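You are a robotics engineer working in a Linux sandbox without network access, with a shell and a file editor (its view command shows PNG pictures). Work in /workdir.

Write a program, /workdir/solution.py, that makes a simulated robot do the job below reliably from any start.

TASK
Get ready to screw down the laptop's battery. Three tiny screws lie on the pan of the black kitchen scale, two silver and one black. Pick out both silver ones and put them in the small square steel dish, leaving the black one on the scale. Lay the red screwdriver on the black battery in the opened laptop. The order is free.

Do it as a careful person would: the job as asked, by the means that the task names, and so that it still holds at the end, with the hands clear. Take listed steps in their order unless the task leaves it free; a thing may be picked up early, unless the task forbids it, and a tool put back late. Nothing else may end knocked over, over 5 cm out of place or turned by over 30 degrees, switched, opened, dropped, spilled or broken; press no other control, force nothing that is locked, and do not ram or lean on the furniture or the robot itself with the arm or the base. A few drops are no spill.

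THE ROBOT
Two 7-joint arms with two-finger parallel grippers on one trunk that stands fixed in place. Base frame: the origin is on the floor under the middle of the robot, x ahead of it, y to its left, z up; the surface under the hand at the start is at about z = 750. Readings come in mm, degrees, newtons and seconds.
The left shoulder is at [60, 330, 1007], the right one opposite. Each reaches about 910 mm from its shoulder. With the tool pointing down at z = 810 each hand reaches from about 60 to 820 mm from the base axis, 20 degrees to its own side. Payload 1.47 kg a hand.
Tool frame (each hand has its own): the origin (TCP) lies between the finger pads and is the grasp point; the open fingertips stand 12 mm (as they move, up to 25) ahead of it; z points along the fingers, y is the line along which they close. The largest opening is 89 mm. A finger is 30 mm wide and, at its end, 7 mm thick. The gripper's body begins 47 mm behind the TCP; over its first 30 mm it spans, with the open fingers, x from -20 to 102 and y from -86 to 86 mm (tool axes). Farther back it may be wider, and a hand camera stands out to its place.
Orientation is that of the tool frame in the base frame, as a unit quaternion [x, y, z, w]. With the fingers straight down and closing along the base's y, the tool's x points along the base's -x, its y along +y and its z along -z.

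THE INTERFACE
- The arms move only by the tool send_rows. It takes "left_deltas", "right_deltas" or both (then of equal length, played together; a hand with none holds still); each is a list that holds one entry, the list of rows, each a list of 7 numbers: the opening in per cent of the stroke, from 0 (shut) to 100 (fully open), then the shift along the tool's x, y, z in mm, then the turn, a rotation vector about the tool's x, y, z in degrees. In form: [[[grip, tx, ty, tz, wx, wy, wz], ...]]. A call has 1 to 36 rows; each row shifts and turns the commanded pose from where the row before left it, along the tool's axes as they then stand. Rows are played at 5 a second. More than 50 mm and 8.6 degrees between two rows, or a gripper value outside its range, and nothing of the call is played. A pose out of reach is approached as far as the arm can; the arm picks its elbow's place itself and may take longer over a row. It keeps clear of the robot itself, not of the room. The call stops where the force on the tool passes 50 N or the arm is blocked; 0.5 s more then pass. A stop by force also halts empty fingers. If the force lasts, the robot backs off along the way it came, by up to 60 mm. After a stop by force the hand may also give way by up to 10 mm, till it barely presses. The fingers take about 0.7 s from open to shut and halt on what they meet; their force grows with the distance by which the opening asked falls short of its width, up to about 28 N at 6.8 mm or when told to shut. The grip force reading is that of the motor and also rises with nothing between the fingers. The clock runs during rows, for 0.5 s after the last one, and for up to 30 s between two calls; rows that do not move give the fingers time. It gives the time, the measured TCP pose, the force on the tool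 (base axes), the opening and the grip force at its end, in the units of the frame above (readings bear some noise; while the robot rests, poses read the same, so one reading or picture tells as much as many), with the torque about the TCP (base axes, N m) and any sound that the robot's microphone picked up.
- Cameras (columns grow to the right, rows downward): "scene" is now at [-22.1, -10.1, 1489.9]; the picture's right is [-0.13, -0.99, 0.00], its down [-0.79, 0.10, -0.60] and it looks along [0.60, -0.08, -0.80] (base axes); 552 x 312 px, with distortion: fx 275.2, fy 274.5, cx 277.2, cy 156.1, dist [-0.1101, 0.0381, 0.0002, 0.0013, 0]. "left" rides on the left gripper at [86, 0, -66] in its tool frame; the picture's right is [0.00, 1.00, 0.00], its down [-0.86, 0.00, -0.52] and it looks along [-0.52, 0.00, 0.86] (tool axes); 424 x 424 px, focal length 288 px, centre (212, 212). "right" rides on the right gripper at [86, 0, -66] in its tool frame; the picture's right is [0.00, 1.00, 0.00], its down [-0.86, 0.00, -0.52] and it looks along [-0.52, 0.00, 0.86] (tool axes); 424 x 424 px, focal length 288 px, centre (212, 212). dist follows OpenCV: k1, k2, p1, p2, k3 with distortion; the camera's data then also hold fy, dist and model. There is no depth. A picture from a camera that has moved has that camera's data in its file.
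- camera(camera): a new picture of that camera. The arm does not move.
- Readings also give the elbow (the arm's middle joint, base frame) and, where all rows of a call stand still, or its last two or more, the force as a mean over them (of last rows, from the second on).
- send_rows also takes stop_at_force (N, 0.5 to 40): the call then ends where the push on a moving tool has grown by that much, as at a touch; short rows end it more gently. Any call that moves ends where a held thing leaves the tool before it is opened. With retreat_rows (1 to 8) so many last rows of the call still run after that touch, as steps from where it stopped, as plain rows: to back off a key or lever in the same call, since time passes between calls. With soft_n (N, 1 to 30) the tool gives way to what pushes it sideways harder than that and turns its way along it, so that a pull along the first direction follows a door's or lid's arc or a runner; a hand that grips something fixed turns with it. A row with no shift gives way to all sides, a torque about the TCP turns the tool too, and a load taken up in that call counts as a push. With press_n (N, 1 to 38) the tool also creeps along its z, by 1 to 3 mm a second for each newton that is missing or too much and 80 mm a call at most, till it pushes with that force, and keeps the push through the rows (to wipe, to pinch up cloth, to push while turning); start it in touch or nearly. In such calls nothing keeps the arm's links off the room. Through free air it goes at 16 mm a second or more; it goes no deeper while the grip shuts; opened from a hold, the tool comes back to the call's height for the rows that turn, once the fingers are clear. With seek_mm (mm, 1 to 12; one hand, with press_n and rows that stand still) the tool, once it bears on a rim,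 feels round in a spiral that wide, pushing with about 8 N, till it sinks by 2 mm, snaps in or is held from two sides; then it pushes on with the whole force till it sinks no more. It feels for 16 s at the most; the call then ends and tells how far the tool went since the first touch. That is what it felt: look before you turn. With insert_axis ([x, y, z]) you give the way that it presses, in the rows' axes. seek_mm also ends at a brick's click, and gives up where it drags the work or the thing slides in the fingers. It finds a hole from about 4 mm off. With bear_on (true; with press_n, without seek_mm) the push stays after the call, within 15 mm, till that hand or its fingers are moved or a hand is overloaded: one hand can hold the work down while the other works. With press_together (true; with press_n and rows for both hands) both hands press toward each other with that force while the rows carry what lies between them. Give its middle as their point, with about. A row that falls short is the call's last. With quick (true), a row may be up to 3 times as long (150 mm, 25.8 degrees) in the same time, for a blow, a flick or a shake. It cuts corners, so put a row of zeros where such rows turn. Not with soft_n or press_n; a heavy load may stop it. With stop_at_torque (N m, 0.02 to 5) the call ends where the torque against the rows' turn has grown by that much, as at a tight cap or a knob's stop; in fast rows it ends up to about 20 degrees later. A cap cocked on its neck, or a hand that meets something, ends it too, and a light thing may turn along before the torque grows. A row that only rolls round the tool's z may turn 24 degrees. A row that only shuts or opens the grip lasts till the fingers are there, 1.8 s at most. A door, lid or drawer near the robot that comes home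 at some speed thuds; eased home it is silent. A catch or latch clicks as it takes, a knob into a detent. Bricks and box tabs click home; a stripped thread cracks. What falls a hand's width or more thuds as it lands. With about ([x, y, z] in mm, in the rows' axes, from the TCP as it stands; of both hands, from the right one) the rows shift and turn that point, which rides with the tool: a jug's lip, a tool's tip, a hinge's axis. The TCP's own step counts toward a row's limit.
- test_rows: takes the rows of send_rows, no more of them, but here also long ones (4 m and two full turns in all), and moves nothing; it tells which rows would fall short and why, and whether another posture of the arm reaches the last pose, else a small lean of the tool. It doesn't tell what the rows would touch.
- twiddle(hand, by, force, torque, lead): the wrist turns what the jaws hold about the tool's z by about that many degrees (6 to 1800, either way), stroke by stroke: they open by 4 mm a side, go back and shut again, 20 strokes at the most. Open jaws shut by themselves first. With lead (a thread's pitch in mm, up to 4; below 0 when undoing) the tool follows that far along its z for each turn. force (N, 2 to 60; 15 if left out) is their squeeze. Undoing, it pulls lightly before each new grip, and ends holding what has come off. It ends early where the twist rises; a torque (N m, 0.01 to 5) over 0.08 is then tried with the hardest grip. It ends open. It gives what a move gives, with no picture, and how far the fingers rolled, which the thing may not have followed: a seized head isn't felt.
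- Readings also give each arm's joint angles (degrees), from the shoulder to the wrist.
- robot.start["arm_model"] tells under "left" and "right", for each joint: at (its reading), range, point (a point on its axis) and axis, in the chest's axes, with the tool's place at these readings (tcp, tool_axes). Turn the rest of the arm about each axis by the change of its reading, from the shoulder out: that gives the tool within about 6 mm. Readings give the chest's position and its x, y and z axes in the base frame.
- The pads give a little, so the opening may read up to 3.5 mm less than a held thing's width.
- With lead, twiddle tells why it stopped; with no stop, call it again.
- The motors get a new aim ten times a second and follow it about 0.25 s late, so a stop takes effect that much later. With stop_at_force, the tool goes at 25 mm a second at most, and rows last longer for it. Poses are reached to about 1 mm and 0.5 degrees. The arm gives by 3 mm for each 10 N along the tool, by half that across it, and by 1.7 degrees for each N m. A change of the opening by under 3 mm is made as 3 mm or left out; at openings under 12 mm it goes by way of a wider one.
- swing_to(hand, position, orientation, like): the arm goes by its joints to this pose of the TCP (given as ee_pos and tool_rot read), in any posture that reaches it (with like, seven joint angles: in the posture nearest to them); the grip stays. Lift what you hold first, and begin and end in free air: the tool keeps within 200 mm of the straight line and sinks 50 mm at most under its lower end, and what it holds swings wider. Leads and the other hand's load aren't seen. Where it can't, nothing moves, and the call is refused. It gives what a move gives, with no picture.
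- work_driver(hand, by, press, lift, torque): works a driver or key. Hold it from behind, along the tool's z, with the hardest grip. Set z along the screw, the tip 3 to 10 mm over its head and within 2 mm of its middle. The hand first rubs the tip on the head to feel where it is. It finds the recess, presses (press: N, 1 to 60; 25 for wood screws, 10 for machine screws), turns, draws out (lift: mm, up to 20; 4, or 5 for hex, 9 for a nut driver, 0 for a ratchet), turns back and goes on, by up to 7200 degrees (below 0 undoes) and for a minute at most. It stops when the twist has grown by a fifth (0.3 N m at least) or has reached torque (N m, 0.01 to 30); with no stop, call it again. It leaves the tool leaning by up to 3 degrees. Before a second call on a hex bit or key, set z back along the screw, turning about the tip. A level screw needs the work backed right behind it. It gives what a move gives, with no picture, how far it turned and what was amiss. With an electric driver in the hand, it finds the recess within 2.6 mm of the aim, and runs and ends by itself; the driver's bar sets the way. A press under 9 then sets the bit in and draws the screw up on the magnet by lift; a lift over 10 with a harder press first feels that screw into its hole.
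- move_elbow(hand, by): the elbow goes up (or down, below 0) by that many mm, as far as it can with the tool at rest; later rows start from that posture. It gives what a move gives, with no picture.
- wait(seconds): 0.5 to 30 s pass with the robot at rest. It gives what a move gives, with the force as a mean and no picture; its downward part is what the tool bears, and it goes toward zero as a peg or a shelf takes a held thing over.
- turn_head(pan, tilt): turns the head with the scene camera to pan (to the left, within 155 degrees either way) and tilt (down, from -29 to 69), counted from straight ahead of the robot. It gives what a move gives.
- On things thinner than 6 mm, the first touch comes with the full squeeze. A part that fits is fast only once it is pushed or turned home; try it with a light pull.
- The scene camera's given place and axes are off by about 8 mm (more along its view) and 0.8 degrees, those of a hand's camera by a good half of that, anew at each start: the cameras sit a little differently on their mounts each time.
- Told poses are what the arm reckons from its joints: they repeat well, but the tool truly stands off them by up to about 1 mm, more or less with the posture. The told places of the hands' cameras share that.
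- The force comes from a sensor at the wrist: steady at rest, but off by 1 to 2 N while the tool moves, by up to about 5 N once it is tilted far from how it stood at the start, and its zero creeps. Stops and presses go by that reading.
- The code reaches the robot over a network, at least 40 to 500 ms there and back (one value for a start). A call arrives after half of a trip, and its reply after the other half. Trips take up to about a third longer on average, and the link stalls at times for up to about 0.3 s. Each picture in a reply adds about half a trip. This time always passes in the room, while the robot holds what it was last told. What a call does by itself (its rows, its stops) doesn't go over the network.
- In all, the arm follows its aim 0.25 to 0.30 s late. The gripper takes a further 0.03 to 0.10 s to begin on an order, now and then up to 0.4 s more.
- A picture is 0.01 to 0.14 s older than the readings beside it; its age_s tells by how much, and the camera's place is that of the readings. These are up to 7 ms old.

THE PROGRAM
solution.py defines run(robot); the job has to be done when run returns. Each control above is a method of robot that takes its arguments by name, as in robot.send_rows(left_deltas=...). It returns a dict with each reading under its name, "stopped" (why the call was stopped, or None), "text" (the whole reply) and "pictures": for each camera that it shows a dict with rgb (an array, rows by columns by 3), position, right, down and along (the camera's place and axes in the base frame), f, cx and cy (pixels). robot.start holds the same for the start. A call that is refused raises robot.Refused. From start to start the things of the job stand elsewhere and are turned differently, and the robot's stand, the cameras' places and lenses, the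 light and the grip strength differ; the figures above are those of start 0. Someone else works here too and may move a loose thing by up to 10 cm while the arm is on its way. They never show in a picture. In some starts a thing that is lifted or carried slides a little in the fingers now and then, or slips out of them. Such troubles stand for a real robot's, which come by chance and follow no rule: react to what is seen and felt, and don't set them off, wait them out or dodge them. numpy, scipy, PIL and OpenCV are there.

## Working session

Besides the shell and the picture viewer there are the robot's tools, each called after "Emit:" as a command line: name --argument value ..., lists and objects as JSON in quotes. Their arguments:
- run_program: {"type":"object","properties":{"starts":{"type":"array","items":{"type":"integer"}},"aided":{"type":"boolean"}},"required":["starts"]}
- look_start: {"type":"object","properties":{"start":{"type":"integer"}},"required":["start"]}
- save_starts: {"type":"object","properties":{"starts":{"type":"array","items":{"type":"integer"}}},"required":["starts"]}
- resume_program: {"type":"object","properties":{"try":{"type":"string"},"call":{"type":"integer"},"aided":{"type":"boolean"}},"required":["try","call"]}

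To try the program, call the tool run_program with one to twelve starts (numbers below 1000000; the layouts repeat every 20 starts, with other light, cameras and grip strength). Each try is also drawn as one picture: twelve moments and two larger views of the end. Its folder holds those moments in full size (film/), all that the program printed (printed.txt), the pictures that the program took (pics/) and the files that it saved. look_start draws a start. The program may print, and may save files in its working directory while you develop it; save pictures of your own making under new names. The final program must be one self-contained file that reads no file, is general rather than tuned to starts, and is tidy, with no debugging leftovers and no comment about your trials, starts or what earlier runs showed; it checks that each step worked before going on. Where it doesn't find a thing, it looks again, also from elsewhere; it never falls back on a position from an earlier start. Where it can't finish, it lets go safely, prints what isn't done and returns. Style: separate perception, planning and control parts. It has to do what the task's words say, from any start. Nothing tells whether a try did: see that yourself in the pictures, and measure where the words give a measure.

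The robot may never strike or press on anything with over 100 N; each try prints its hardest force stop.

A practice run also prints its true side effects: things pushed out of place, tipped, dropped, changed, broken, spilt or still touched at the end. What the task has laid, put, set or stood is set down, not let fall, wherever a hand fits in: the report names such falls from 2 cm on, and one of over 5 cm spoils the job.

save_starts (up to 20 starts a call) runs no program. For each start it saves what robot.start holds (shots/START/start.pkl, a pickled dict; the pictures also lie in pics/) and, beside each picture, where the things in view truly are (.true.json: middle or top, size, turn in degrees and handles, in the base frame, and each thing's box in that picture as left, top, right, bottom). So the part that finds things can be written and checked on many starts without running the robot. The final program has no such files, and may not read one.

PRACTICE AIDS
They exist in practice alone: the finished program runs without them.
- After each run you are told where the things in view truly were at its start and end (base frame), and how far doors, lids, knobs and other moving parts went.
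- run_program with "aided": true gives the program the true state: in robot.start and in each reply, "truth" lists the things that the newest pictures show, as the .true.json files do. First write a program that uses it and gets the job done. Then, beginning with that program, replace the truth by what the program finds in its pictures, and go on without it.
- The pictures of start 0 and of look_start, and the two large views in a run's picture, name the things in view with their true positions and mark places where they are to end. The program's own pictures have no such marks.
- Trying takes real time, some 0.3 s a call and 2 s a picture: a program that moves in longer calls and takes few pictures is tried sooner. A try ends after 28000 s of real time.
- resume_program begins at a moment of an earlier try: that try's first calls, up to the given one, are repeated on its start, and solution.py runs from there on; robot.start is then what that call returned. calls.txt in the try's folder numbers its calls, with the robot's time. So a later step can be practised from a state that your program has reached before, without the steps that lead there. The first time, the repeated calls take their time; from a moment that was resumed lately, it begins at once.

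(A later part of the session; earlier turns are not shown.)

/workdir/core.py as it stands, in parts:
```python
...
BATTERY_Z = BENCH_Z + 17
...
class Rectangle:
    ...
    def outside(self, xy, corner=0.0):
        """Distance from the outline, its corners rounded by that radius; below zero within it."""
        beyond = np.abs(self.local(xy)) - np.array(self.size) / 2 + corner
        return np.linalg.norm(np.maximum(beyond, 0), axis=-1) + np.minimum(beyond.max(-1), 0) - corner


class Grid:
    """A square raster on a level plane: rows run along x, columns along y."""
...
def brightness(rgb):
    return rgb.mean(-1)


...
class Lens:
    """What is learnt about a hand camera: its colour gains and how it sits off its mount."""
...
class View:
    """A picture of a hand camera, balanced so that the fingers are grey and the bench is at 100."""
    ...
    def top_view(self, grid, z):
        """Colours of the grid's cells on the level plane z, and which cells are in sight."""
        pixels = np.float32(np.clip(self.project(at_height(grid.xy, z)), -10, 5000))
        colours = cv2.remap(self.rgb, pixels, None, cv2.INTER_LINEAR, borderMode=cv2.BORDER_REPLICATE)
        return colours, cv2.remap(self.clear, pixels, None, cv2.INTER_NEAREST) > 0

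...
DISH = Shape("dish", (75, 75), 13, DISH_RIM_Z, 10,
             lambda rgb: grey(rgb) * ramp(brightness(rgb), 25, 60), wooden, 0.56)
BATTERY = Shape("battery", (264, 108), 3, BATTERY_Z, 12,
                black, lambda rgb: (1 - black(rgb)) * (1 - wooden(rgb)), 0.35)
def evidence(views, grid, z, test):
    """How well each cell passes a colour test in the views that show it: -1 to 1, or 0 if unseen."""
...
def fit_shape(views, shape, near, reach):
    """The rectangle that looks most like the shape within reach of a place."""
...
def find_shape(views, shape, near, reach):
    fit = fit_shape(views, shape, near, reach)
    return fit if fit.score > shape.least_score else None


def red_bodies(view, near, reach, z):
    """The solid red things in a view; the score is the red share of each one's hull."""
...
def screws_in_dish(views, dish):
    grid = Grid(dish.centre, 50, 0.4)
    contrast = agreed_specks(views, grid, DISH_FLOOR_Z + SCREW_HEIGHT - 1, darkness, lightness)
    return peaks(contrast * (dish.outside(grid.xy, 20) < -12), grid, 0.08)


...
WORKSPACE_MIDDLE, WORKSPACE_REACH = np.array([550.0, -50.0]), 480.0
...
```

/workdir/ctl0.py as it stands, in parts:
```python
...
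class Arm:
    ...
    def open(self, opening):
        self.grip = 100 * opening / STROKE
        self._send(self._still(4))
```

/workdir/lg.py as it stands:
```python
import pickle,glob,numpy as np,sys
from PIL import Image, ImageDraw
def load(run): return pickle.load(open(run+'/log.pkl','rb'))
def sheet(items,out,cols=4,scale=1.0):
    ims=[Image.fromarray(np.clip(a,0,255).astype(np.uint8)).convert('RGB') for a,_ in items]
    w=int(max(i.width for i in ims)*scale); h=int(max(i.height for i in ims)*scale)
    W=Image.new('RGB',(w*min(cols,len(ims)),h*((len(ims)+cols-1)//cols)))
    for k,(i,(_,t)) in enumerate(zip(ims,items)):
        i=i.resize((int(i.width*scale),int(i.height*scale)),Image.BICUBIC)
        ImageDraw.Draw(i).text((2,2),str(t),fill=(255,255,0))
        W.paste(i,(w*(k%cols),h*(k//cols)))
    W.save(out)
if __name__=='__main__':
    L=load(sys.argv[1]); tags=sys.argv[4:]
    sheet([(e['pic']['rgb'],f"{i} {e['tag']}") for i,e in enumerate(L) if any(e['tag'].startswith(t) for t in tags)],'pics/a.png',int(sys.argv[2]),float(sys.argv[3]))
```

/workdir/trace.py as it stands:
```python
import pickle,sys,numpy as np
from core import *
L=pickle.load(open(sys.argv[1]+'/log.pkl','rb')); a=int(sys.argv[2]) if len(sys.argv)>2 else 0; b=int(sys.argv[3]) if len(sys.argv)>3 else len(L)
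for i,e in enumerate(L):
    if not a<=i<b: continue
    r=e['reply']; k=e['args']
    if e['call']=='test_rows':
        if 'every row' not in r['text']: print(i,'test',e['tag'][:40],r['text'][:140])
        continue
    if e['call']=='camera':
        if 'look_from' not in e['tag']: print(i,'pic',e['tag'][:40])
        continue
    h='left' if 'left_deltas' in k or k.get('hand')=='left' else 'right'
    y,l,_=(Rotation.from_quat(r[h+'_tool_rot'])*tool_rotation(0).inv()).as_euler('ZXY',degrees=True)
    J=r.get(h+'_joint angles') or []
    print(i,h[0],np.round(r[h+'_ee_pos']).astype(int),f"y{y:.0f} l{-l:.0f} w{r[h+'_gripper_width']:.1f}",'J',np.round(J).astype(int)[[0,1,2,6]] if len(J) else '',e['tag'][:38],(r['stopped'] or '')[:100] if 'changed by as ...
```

```bash
cd /workdir; cat > dbg.py <<'E'
import pickle,glob,numpy as np
from core import *
from lg import sheet
np.set_printoptions(precision=1,suppress=True,linewidth=200)
def load(name):
    run=glob.glob(f'runs/{name}')[0]; L=pickle.load(open(run+'/log.pkl','rb')); V=[]; width={}; fin=[e['lens'] for e in L if 'lens' in e][-1]
    for i,e in enumerate(L):
        r=e['reply']
        for h in('left','right'):
            if h+'_gripper_width' in r: width[h]=r[h+'_gripper_width']
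        if e['call']=='camera':
            h=e['args']['camera']; l=Lens(); l.gains,l.mount=fin[h]
            v=View(r['pictures'][h],width[h],l); v.i,v.tag,v.hand,v.truth=i,e['tag'],h,r.get('truth'); V.append(v)
    return L,V
def top(v,c,half,z,step):
    g=Grid(c,half,step); im,ok=v.top_view(g,z); im[~ok]=(0,0,80); return im*1.3
E
cat > t1.py <<'E'
from dbg import *
items=[]
for n,d in (('008_start41',(675,174)),('008_start43',(625,224)),('008_start44',(675,224))):
    L,V=load(n); print(n,V[0].lens.mount)
    for v in V[:5]:
        print('  ',v.i,v.tag[:20],[(b.centre,round(b.yaw),b.size,round(b.score,2)) for b in red_bodies(v,d,100,761.5)]); items.append((top(v,d,120,761.5,1),v.i))
for n,d in (('008_start42',(805,69)),('008_start49',(805,119))):
    L,V=load(n); b=find_shape(V[:4],BATTERY,WORKSPACE_MIDDLE,WORKSPACE_REACH); print(n,b)
    for v in [v for v in V if '_lay' in v.tag]:
        g=Grid(b.centre,140,1.5); votes=evidence([v],g,BATTERY_Z,black)[b.outside(g.xy)<-4]; print((votes>0).sum(),(votes<0).sum()); items.append((top(v,d,120,767,1),v.i))
sheet(items,'pics/a.png',5,1.0)
E
python t1.py | sed 's/array//g'; python trace.py runs/008_start42 14 85
```

```text
008_start41 [3.1 2.7 4.7 0.1 0.3 0. ]
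   4 look<look_from<surve [(([673.7, 154.1]), 85, ([100.3,  25.6]), 0.61)]
   7 look<look_from<surve [(([673.7, 153.5]), 86, ([99.6, 23. ]), 0.54)]
   10 look<look_from<surve [(([673.9, 154.1]), 86, ([99.2, 22. ]), 0.52)]
   13 look<look_from<surve [(([670.6, 131.9]), -86, ([73.5, 22.1]), 0.68)]
   17 look<look_from<surve [(([673.5, 146.5]), 83, ([90.2, 25.9]), 0.63)]
008_start43 [ 0.3  1.7  3.   0.   0.1 -0.1]
   4 look<look_from<surve [(([624.1, 206.8]), 85, ([100.3,  24.2]), 0.58)]
   7 look<look_from<surve [(([621.8, 183.9]), 90, ([52. , 21.9]), 0.76), (([627.5, 248.5]), -89, ([24. , 16.1]), 1.05)]
   10 look<look_from<surve [(([622.2, 187.2]), 86, ([50.3, 21.4]), 0.71), (([626.9, 250.2]), 86, ([23.2, 15.2]), 1.06)]
   13 look<look_from<surve [(([622.2, 184.2]), 85, ([51.7, 21.4]), 0.68)]
   17 look<_pick<_run_code [(([622.3, 187. ]), 86, ([52.3, 21.3]), 0.68), (([626.9, 249.8]), 86, ([22.2, 15.2]), 1.04)]
008_start44 [ 0.3 -5.7  5.5  0.1 -0.1  0. ]
   4 look<look_from<surve [(([674.7, 205.2]), 85, ([101.5,  25.5]), 0.61)]
   7 look<look_from<surve [(([674.7, 204.9]), 85, ([99.2, 23.4]), 0.54)]
   10 look<look_from<surve [(([674.6, 205.7]), 85, ([100.2,  21.2]), 0.52)]
   13 look<look_from<surve [(([671. , 171.3]), -76, ([39.3, 24.7]), 0.91)]
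   17 look<_pick<_run_code [(([672.9, 185.9]), 86, ([51.3, 21. ]), 0.68), (([677.8, 248.8]), 82, ([22.3, 15.5]), 1.05)]
008_start42 Rectangle(centre=([804. ,  69.8]), yaw=np.float64(86.0), size=(264, 108), score=0.4298437237739563)
3046 3249
3039 3179
3396 2716
008_start49 Rectangle(centre=([804.6, 116.2]), yaw=np.float64(86.0), size=(264, 108), score=0.5102638602256775)
2955 3147
3286 2632
16 l [721 153 859] y88 l-0 w88.8 J [ 14  51   2 -76] move<_pick  
17 pic look<_pick<_run_code
18 l [721 153 859] y88 l-0 w29.5 J [ 14  51   2 -76] set_opening<_pick  
19 l [723 158 812] y86 l0 w29.5 J [ 13  53   3 -78] move<_pick  
20 pic look<_pick<_run_code
21 l [723 158 778] y86 l0 w29.5 J [ 13  56   3 -78] advance<feel_down<_pick  
22 l [724 158 778] y86 l0 w21.1 J [ 13  56   3 -78] set_opening<_pick  
23 l [723 158 813] y86 l0 w21.1 J [ 13  53   3 -78] move<rise_to<_pick  
24 test reaches<_least_lean<_lay left hand would fall short: row 1, 2 (row 1: the arm is stretched; short by 15.0 mm and 0.0 degrees; no clear posture reaches the last pose 
25 test reaches<_least_lean<_lay left hand would fall short: row 2 (row 2: the arm is stretched; short by 42.0 mm and 3.0 degrees; no clear posture reaches the last pose fro
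26 test reaches<_least_lean<_lay left hand would fall short: row 1, 2 (row 1: the arm is stretched; short by 30.0 mm and 2.0 degrees; no clear posture reaches the last pose 
29 l [785  69 810] y86 l20 w21.1 J [ 22  60  -2 -70] move<_lay  
30 pic look<_lay<_run_code
31 l [775  70 834] y86 l20 w21.1 J [ 22  55  -2 -69] advance<_back_off<_safely  
32 l [776  70 836] y86 l20 w21.1 J [ 22  55  -2 -69] advance<_back_off<_clear_bench<surveys  
33 l [ 510  166 1019] y86 l0 w21.1 J [ 19   0   1 -74] move<_clear_bench<surveys<search  
34 l [ 530  101 1020] y20 l0 w21.1 J [  20    9    6 -133] swing<surveys<search  
36 l [ 530  100 1009] y20 l-0 w21.1 J [  20    9    7 -133] move<look_from<surveys<search  
39 l [599 190 971] y60 l-0 w21.1 J [  15   17   -1 -106] move<look_from<surveys<search  
42 l [560 120 950] y130 l-0 w21.1 J [ 26  15  -4 -28] move<look_from<surveys<search  
45 l [540 150 959] y-130 l-0 w21.1 J [ 32   9 -12  69] move<look_from<surveys<search  
47 test reaches<_least_lean<_lay left hand would fall short: row 7, 8 (row 7: the arm is stretched; short by 39.0 mm and 17.0 degrees; no clear posture reaches the last pose
48 test reaches<_least_lean<_lay left hand would fall short: row 8 (row 8: the arm is stretched; short by 36.0 mm and 15.0 degrees; no clear posture reaches the last pose fr
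49 test reaches<_least_lean<_lay left hand would fall short: row 6, 7, 8 (row 6: the arm is stretched; short by 20.0 mm and 8.0 degrees; no clear posture reaches the last po
52 l [785  72 811] y86 l20 w21.1 J [ 17  60   7 -64] move<_lay  
53 pic look<_lay<_run_code
54 l [775  73 834] y86 l20 w21.1 J [ 17  55   8 -64] advance<_back_off<_safely  
55 l [776  73 836] y86 l20 w21.1 J [ 17  55   8 -64] advance<_back_off<_clear_bench<surveys  
56 l [ 511  169 1020] y86 l0 w21.1 J [  5   0  14 -74] move<_clear_bench<surveys<search  
57 l [ 530   99 1020] y20 l-0 w21.1 J [  20    9    6 -133] swing<surveys<search  
59 l [ 529  100 1010] y20 l0 w21.1 J [  20    9    7 -134] move<look_from<surveys<search  
62 l [600 191 970] y60 l0 w21.1 J [  19   17   -6 -107] move<look_from<surveys<search  
65 l [560 120 949] y130 l-0 w21.1 J [ 31  15  -9 -29] move<look_from<surveys<search  
68 l [540 150 961] y-130 l-0 w21.1 J [ 36   9 -17  68] move<look_from<surveys<search  
70 test reaches<_least_lean<_lay left hand would fall short: row 7, 8 (row 7: the arm is stretched; short by 34.0 mm and 15.0 degrees; no clear posture reaches the last pose
71 test reaches<_least_lean<_lay left hand would fall short: row 8 (row 8: the arm is stretched; short by 31.0 mm and 13.0 degrees; no clear posture reaches the last pose fr
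72 test reaches<_least_lean<_lay left hand would fall short: row 6, 7, 8 (row 6: the arm is stretched; short by 18.0 mm and 8.0 degrees; no clear posture reaches the last po
75 l [784  80 810] y86 l20 w21.1 J [ 17  58   5 -65] move<_lay  
76 pic look<_lay<_run_code
77 l [790  79 795] y86 l20 w21.1 J [ 17  62   5 -65] advance<feel_down<_lay TOUCH 
78 l [790  79 795] y86 l20 w21.1 J [ 17  62   5 -66] advance<feel_down<_lay  
79 l [790  79 796] y86 l20 w29.5 J [ 17  61   5 -66] set_opening<_lay  
80 l [772  80 842] y86 l20 w30.0 J [ 17  52   6 -65] advance<_lay  
81 l [772  80 842] y86 l20 w88.8 J [ 17  53   6 -65] set_opening<_back_off<_clear_bench<sur  
82 l [ 513  172 1020] y86 l0 w88.8 J [  8   0  12 -74] move<_clear_bench<surveys<_survey  
83 l [ 530  100 1020] y20 l-0 w88.8 J [  24    9    3 -133] swing<surveys<_survey  
```

View /workdir/pics/a.png

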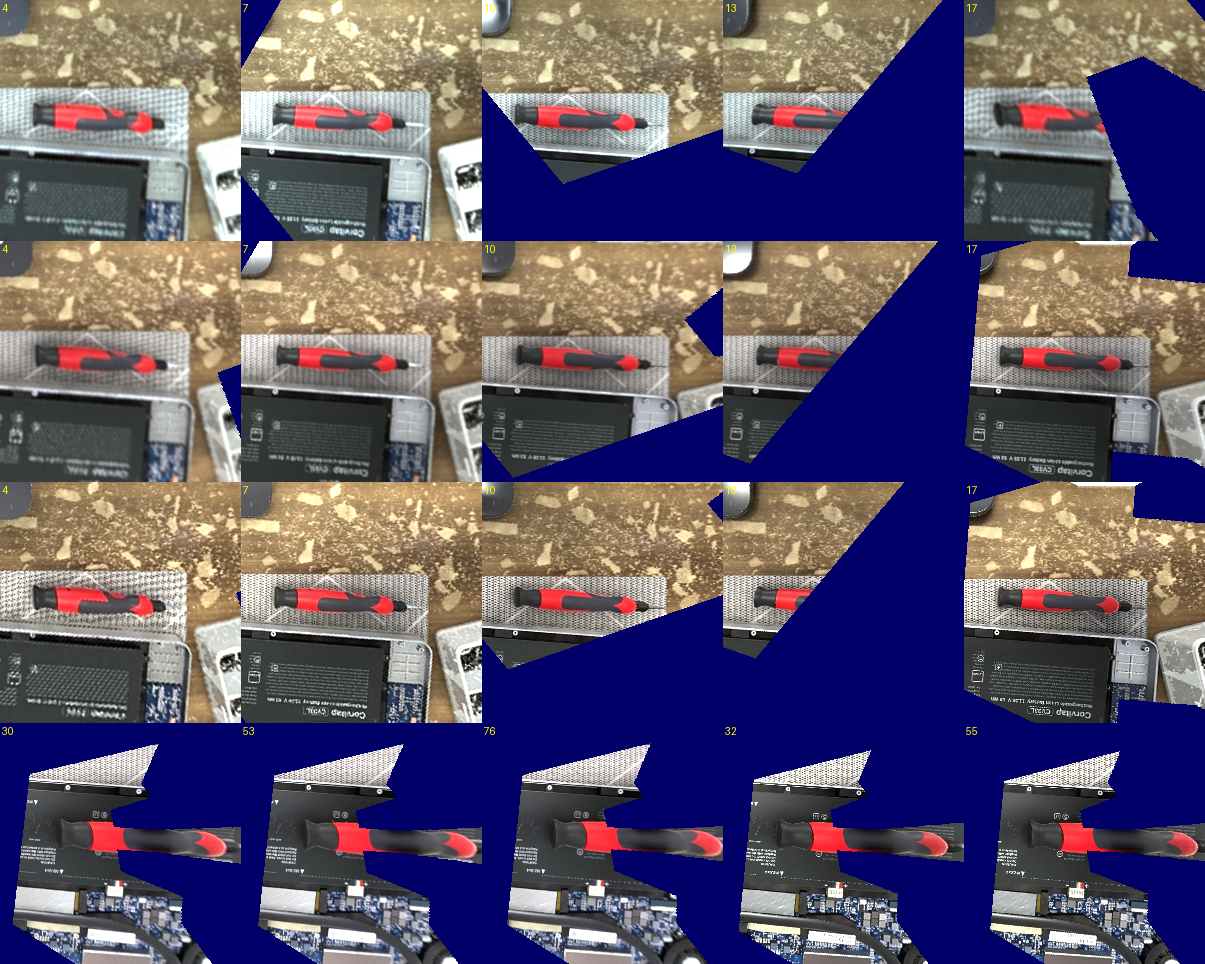

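```bash
cd /workdir; cat > t2.py <<'E'
from dbg import *
import pickle
items=[]
for run in sorted(glob.glob('runs/00[78]_*')):
    n=run[5:]; s=int(n.split('start')[1])%20
    import json
    T=json.load(open(glob.glob(f'shots/{s}/**/*scene*true.json',recursive=True)[0])); T=T if isinstance(T,list) else T.get('things',T)
    sc=[t for t in T if t['name']=='red precision screwdriver']
    L,V=load(n); V=[v for v in V if v.hand=='left']; sv=[v for v in V if 'surv' in v.tag]
    b=fit_shape(sv[:4],BATTERY,WORKSPACE_MIDDLE,WORKSPACE_REACH); b2=fit_shape(sv[-4:],BATTERY,WORKSPACE_MIDDLE,WORKSPACE_REACH)
    g=Grid(b.centre,170,1); o=b.outside(g.xy); out=[]
    for v in sv[:3]:
        rgb,ok=v.top_view(g,767); B=brightness(rgb)
        if (ok&(o<-5)).sum()>500: out.append(f"{np.percentile(B[ok&(o<-5)],[50,80])}{np.percentile(B[ok&(o>0)&(o<12)],[30,50])}")
    print(n[-2:],b.centre,round(b.score,2),b2.centre,round(b2.score,2),*out)
    if n[-2:] in('41','42','49'):
        for v in sv[-4:]: items.append((top(v,b.centre,170,767,1.2)/1.3,n[-2:]))
sheet(items,'pics/a.png',4,1.0)
E
python t2.py; python trace.py runs/008_start42 92 112 | cut -c1-150
```

```text
25 [705.8  27.2] 0.58 [705.8  25.6] 0.59 [44.8 57.1][ 91.  106.4] [46.7 59.5][ 79.1 101. ] [38.2 45.6][ 91.3 104. ]
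38 [804.   68.8] 0.48 [804.   68.8] 0.45 [44.7 59.6][ 95.7 120.7] [45.9 62.2][ 91.8 118.8]
40 [704.8  26.6] 0.64 [704.8  28.2] 0.59 [43.9 54.4][ 85.5 106.2] [38.9 51.9][64.2 89.5] [34.3 42.4][ 84.4 103. ]
41 [215.2 -89.6] 0.39 [754.2  66.2] 0.45
42 [804.   69.8] 0.43 [804.   68.8] 0.47 [47.2 60.3][104.9 124.8] [53.  69.1][103.3 124.5]
43 [702.8 120.8] 0.64 [703.8 119.8] 0.67 [45.4 58.9][ 90.8 107.8] [42.  47.9][69.1 90. ] [39.2 50.5][ 87.9 107. ]
44 [753.2 118.2] 0.51 [754.2 118.2] 0.54 [47.1 58.6][ 95.9 122. ] [45.9 55.3][ 83.8 110.6] [46.1 47.4][ 94.9 111.3]
46 [756.2 118.2] 0.54 [756.2 118.2] 0.58 [47.8 62.5][104.9 121.8] [40.  49.8][ 82.2 106.5] [42.7 45.7][ 96.7 108. ]
47 [703.8  67.8] 0.63 [703.8  67.8] 0.62 [44.1 55. ][ 83.9 107.3] [47.  58.1][70.7 95.6] [47.6 61.4][ 93.7 114.9]
48 [702.2  70.4] 0.6 [702.2  69.8] 0.52 [43.4 56.1][ 84.5 104.5] [51.2 64.2][ 81.9 109.8] [39.6 50.3][ 91.6 111.1]
49 [804.6 116.2] 0.51 [803.6 115.2] 0.65 [42.2 54. ][ 85.4 116.3] [46.3 63.4][106.6 122.7]
51 [754.2 117.2] 0.54 [754.2 117.2] 0.56 [45.  59.5][ 99.4 122. ] [46.1 56.9][ 94.2 120.8] [51.1 52.7][113.1 126.9]
94 l [540 150 960] y-130 l-0 w88.8 J [ 39   9 -20  68] move<look_from<surveys<_survey  
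96 test swing<surveys<_survey REFUSED swing_to it found no way there; nothing moved
97 l [ 525    6 1007] y71 l-0 w88.8 J [ 36  18  -1 -75] move<swing<surveys<_survey  
98 l [ 531  -30 1016] y22 l-1 w88.8 J [  32   26    7 -119] move<swing<surveys<_survey  
99 l [ 526  -34 1019] y20 l-0 w88.8 J [  32   24    7 -121] move<swing<surveys<_survey  
100 l [ 523  -36 1019] y20 l0 w88.8 J [  33   24    7 -121] move<swing<surveys<_survey  
101 l [ 530  100 1020] y20 l-0 w88.3 J [  23    9    4 -133] swing<surveys<_survey  
103 l [ 530  100 1010] y20 l0 w88.8 J [  22    9    4 -134] move<look_from<surveys<_survey  
106 l [600 191 971] y60 l0 w88.8 J [  18   17   -3 -106] move<look_from<surveys<_survey  
109 l [560 119 950] y130 l0 w88.8 J [ 29  15  -7 -28] move<look_from<surveys<_survey  
```

View /workdir/pics/a.png

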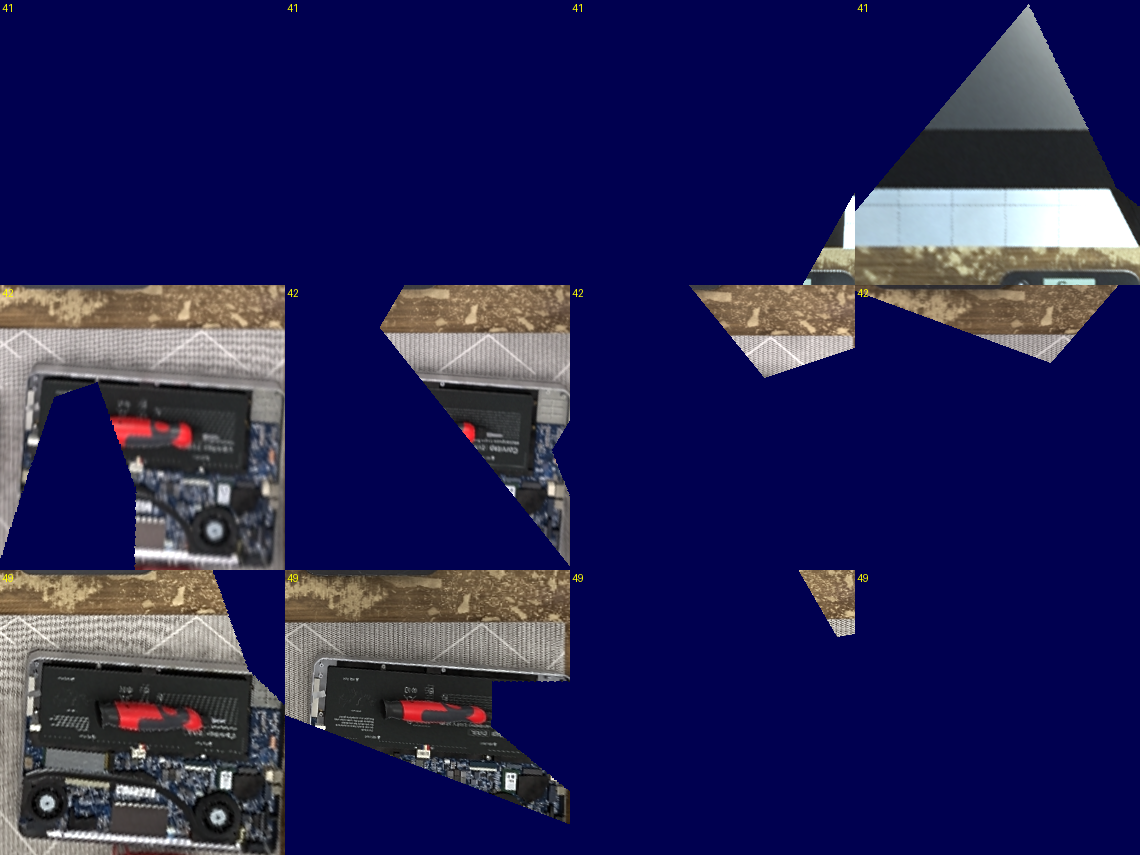

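```bash
cd /workdir; python trace.py runs/008_start48 100 200 | cut -c1-130 | grep -v "look_from<_views_of" | head -40; cat > t3.py <<'E'
from dbg import *
import core,sys
pk=core.peaks; LOG=[]
def spy(scores,grid,least,most=6):
    P=pk(scores,grid,0.0,4); LOG.append([round(float(scores[tuple(np.round((p-grid.xy[0,0])/grid.step).astype(int))]),2) for p in P]); return pk(scores,grid,least,most)
core.peaks=spy
items=[]
for run in sorted(glob.glob('runs/'+sys.argv[1])):
    n=run[5:]; L,V=load(n); D=[v for v in V if '_look_in_dish' in v.tag]; out=[]
    for k in range(0,len(D)-2,3):
        W=D[k:k+3]; c=np.mean([v.told_at[:2] for v in W],0); d=fit_shape(W,DISH,c,130); screws_in_dish(W,d); out.append(LOG[-1])
        if n[-2:]=='48' and k>3:
            for v in W: items.append((top(v,d.centre,45,758,0.35)/1.3,v.i))
    print(n[-2:],*out)
if items: sheet(items,'pics/a.png',6,1.0)
E
python t3.py '00[78]*'
```

```text
118 r [434  -4 831] y-174 l0 w88.7 J [23 16 18 40] move<_pick  
119 r [434  -5 826] y172 l-0 w88.7 J [25 17 16 54] move<_pick  
120 r [434  -5 826] y172 l-0 w21.6 J [25 17 16 54] set_opening<_pick  
121 r [434  -4 805] y172 l-0 w21.6 J [26 19 16 55] move<_pick  
122 pic look<_pick<_run_code
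123 r [434  -4 793] y172 l-0 w21.6 J [26 21 15 56] advance<feel_down<_pick TOUCH 
124 r [434  -4 794] y172 l-0 w21.6 J [26 21 15 56] advance<feel_down<_pick  
125 r [434  -4 794] y171 l-0 w4.8 J [26 21 15 56] set_opening<_pick  
126 r [434  -4 816] y171 l-0 w4.8 J [26 18 16 55] move<rise_to<_put_in_dish  
127 r [ 448 -404  814] y-174 l-0 w4.8 J [ -6   2  -5 -16] move<_put_in_dish  
128 pic look<_put_in_dish<_run_code
129 r [ 482 -388  816] y-174 l0 w4.8 J [ -4   6  -4 -15] move<_put_in_dish  
130 pic look<_put_in_dish<_run_code
131 r [ 482 -389  780] y-174 l0 w4.8 J [ -4  12  -4 -16] advance<feel_down<_put_in_dish TOUCH 
132 r [ 482 -389  781] y-174 l0 w4.8 J [ -4  12  -4 -16] advance<feel_down<_put_in_dish  
133 r [ 482 -389  781] y-174 l0 w12.8 J [ -4  12  -4 -16] set_opening<_put_in_dish  
134 r [ 482 -389  836] y-174 l0 w12.8 J [ -4   4  -4 -15] advance<_put_in_dish  
135 r [ 482 -389  836] y-174 l0 w88.7 J [ -4   4  -4 -15] set_opening<_look_in_dish  
157 r [430   0 930] y-13 l0 w88.7 J [  -8   12   52 -117] move<rise_to<look_from<_choose_screw  
158 r [519   1 930] y-19 l-0 w88.7 J [  34   20    2 -125] swing<look_from<_choose_screw  
160 r [520   0 818] y-19 l0 w88.7 J [  34   28    2 -124] move<look_from<_choose_screw  
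163 r [520   2 818] y-82 l0 w88.7 J [ 44  29  -9 -66] move<look_from<_choose_screw  
166 r [520   1 818] y-144 l0 w88.7 J [ 54  30 -21  -9] move<look_from<_choose_screw  
169 r [519   1 818] y154 l0 w88.7 J [ 64  33 -33  48] move<look_from<_choose_screw  
172 r [519   2 817] y90 l0 w88.7 J [ 74  38 -44 105] move<look_from<_choose_screw  
174 r [520   2 836] y90 l0 w88.7 J [ 74  36 -45 106] advance<_back_off<_safely  
198 r [ 418  -10 1021] y97 l-0 w88.7 J [ 60   0 -19 125] move<_clear_bench<_rest<_safely  
199 r [ 400 -330 1049] y-90 l0 w88.7 J [  1 -27  -1 -90] swing<_rest<_safely<_run_code  
25 [0.06, 0.04, 0.01, 0.01] [0.03, 0.02, 0.01, 0.01] [0.2, 0.03, 0.02, 0.01] [0.16, 0.13, 0.02, 0.01]
38 [0.03, 0.02, 0.02, 0.01] [0.38, 0.03, 0.02, 0.01] [0.41, 0.35, 0.04, 0.02]
40 [0.02, 0.01, 0.01, 0.01] [0.18, 0.03, 0.02, 0.01] [0.28, 0.17, 0.02, 0.01]
41 [0.04, 0.03, 0.01, 0.01] [0.11, 0.02, 0.02, 0.01] [0.26, 0.16, 0.01, 0.01]
42 [0.03, 0.01, 0.01, 0.01] [0.11, 0.02, 0.02, 0.02] [0.14, 0.09, 0.02, 0.02]
43 [0.02, 0.01, 0.01, 0.01] [0.36, 0.02, 0.01, 0.01] [0.3, 0.15, 0.02, 0.01]
44 [0.03, 0.02, 0.01, 0.01] [0.16, 0.03, 0.02, 0.01] [0.24, 0.23, 0.02, 0.02]
46 [0.03, 0.03, 0.02, 0.01] [0.13, 0.04, 0.04, 0.03] [0.2, 0.1, 0.04, 0.03]
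47 [0.05, 0.04, 0.02, 0.01] [0.27, 0.08, 0.03, 0.02] [0.17, 0.16, 0.06, 0.03]
48 [0.01, 0.01, 0.01, 0.01] [0.16, 0.03, 0.02, 0.02] [0.09, 0.06, 0.02, 0.01] [0.14, 0.1, 0.02, 0.01]
49 [0.03, 0.01, 0.0, 0.0] [0.14, 0.02, 0.01, 0.01] [0.19, 0.1, 0.04, 0.01]
51 [0.01, 0.01, 0.01, 0.01] [0.35, 0.02, 0.01, 0.01] [0.44, 0.29, 0.02, 0.01]
```

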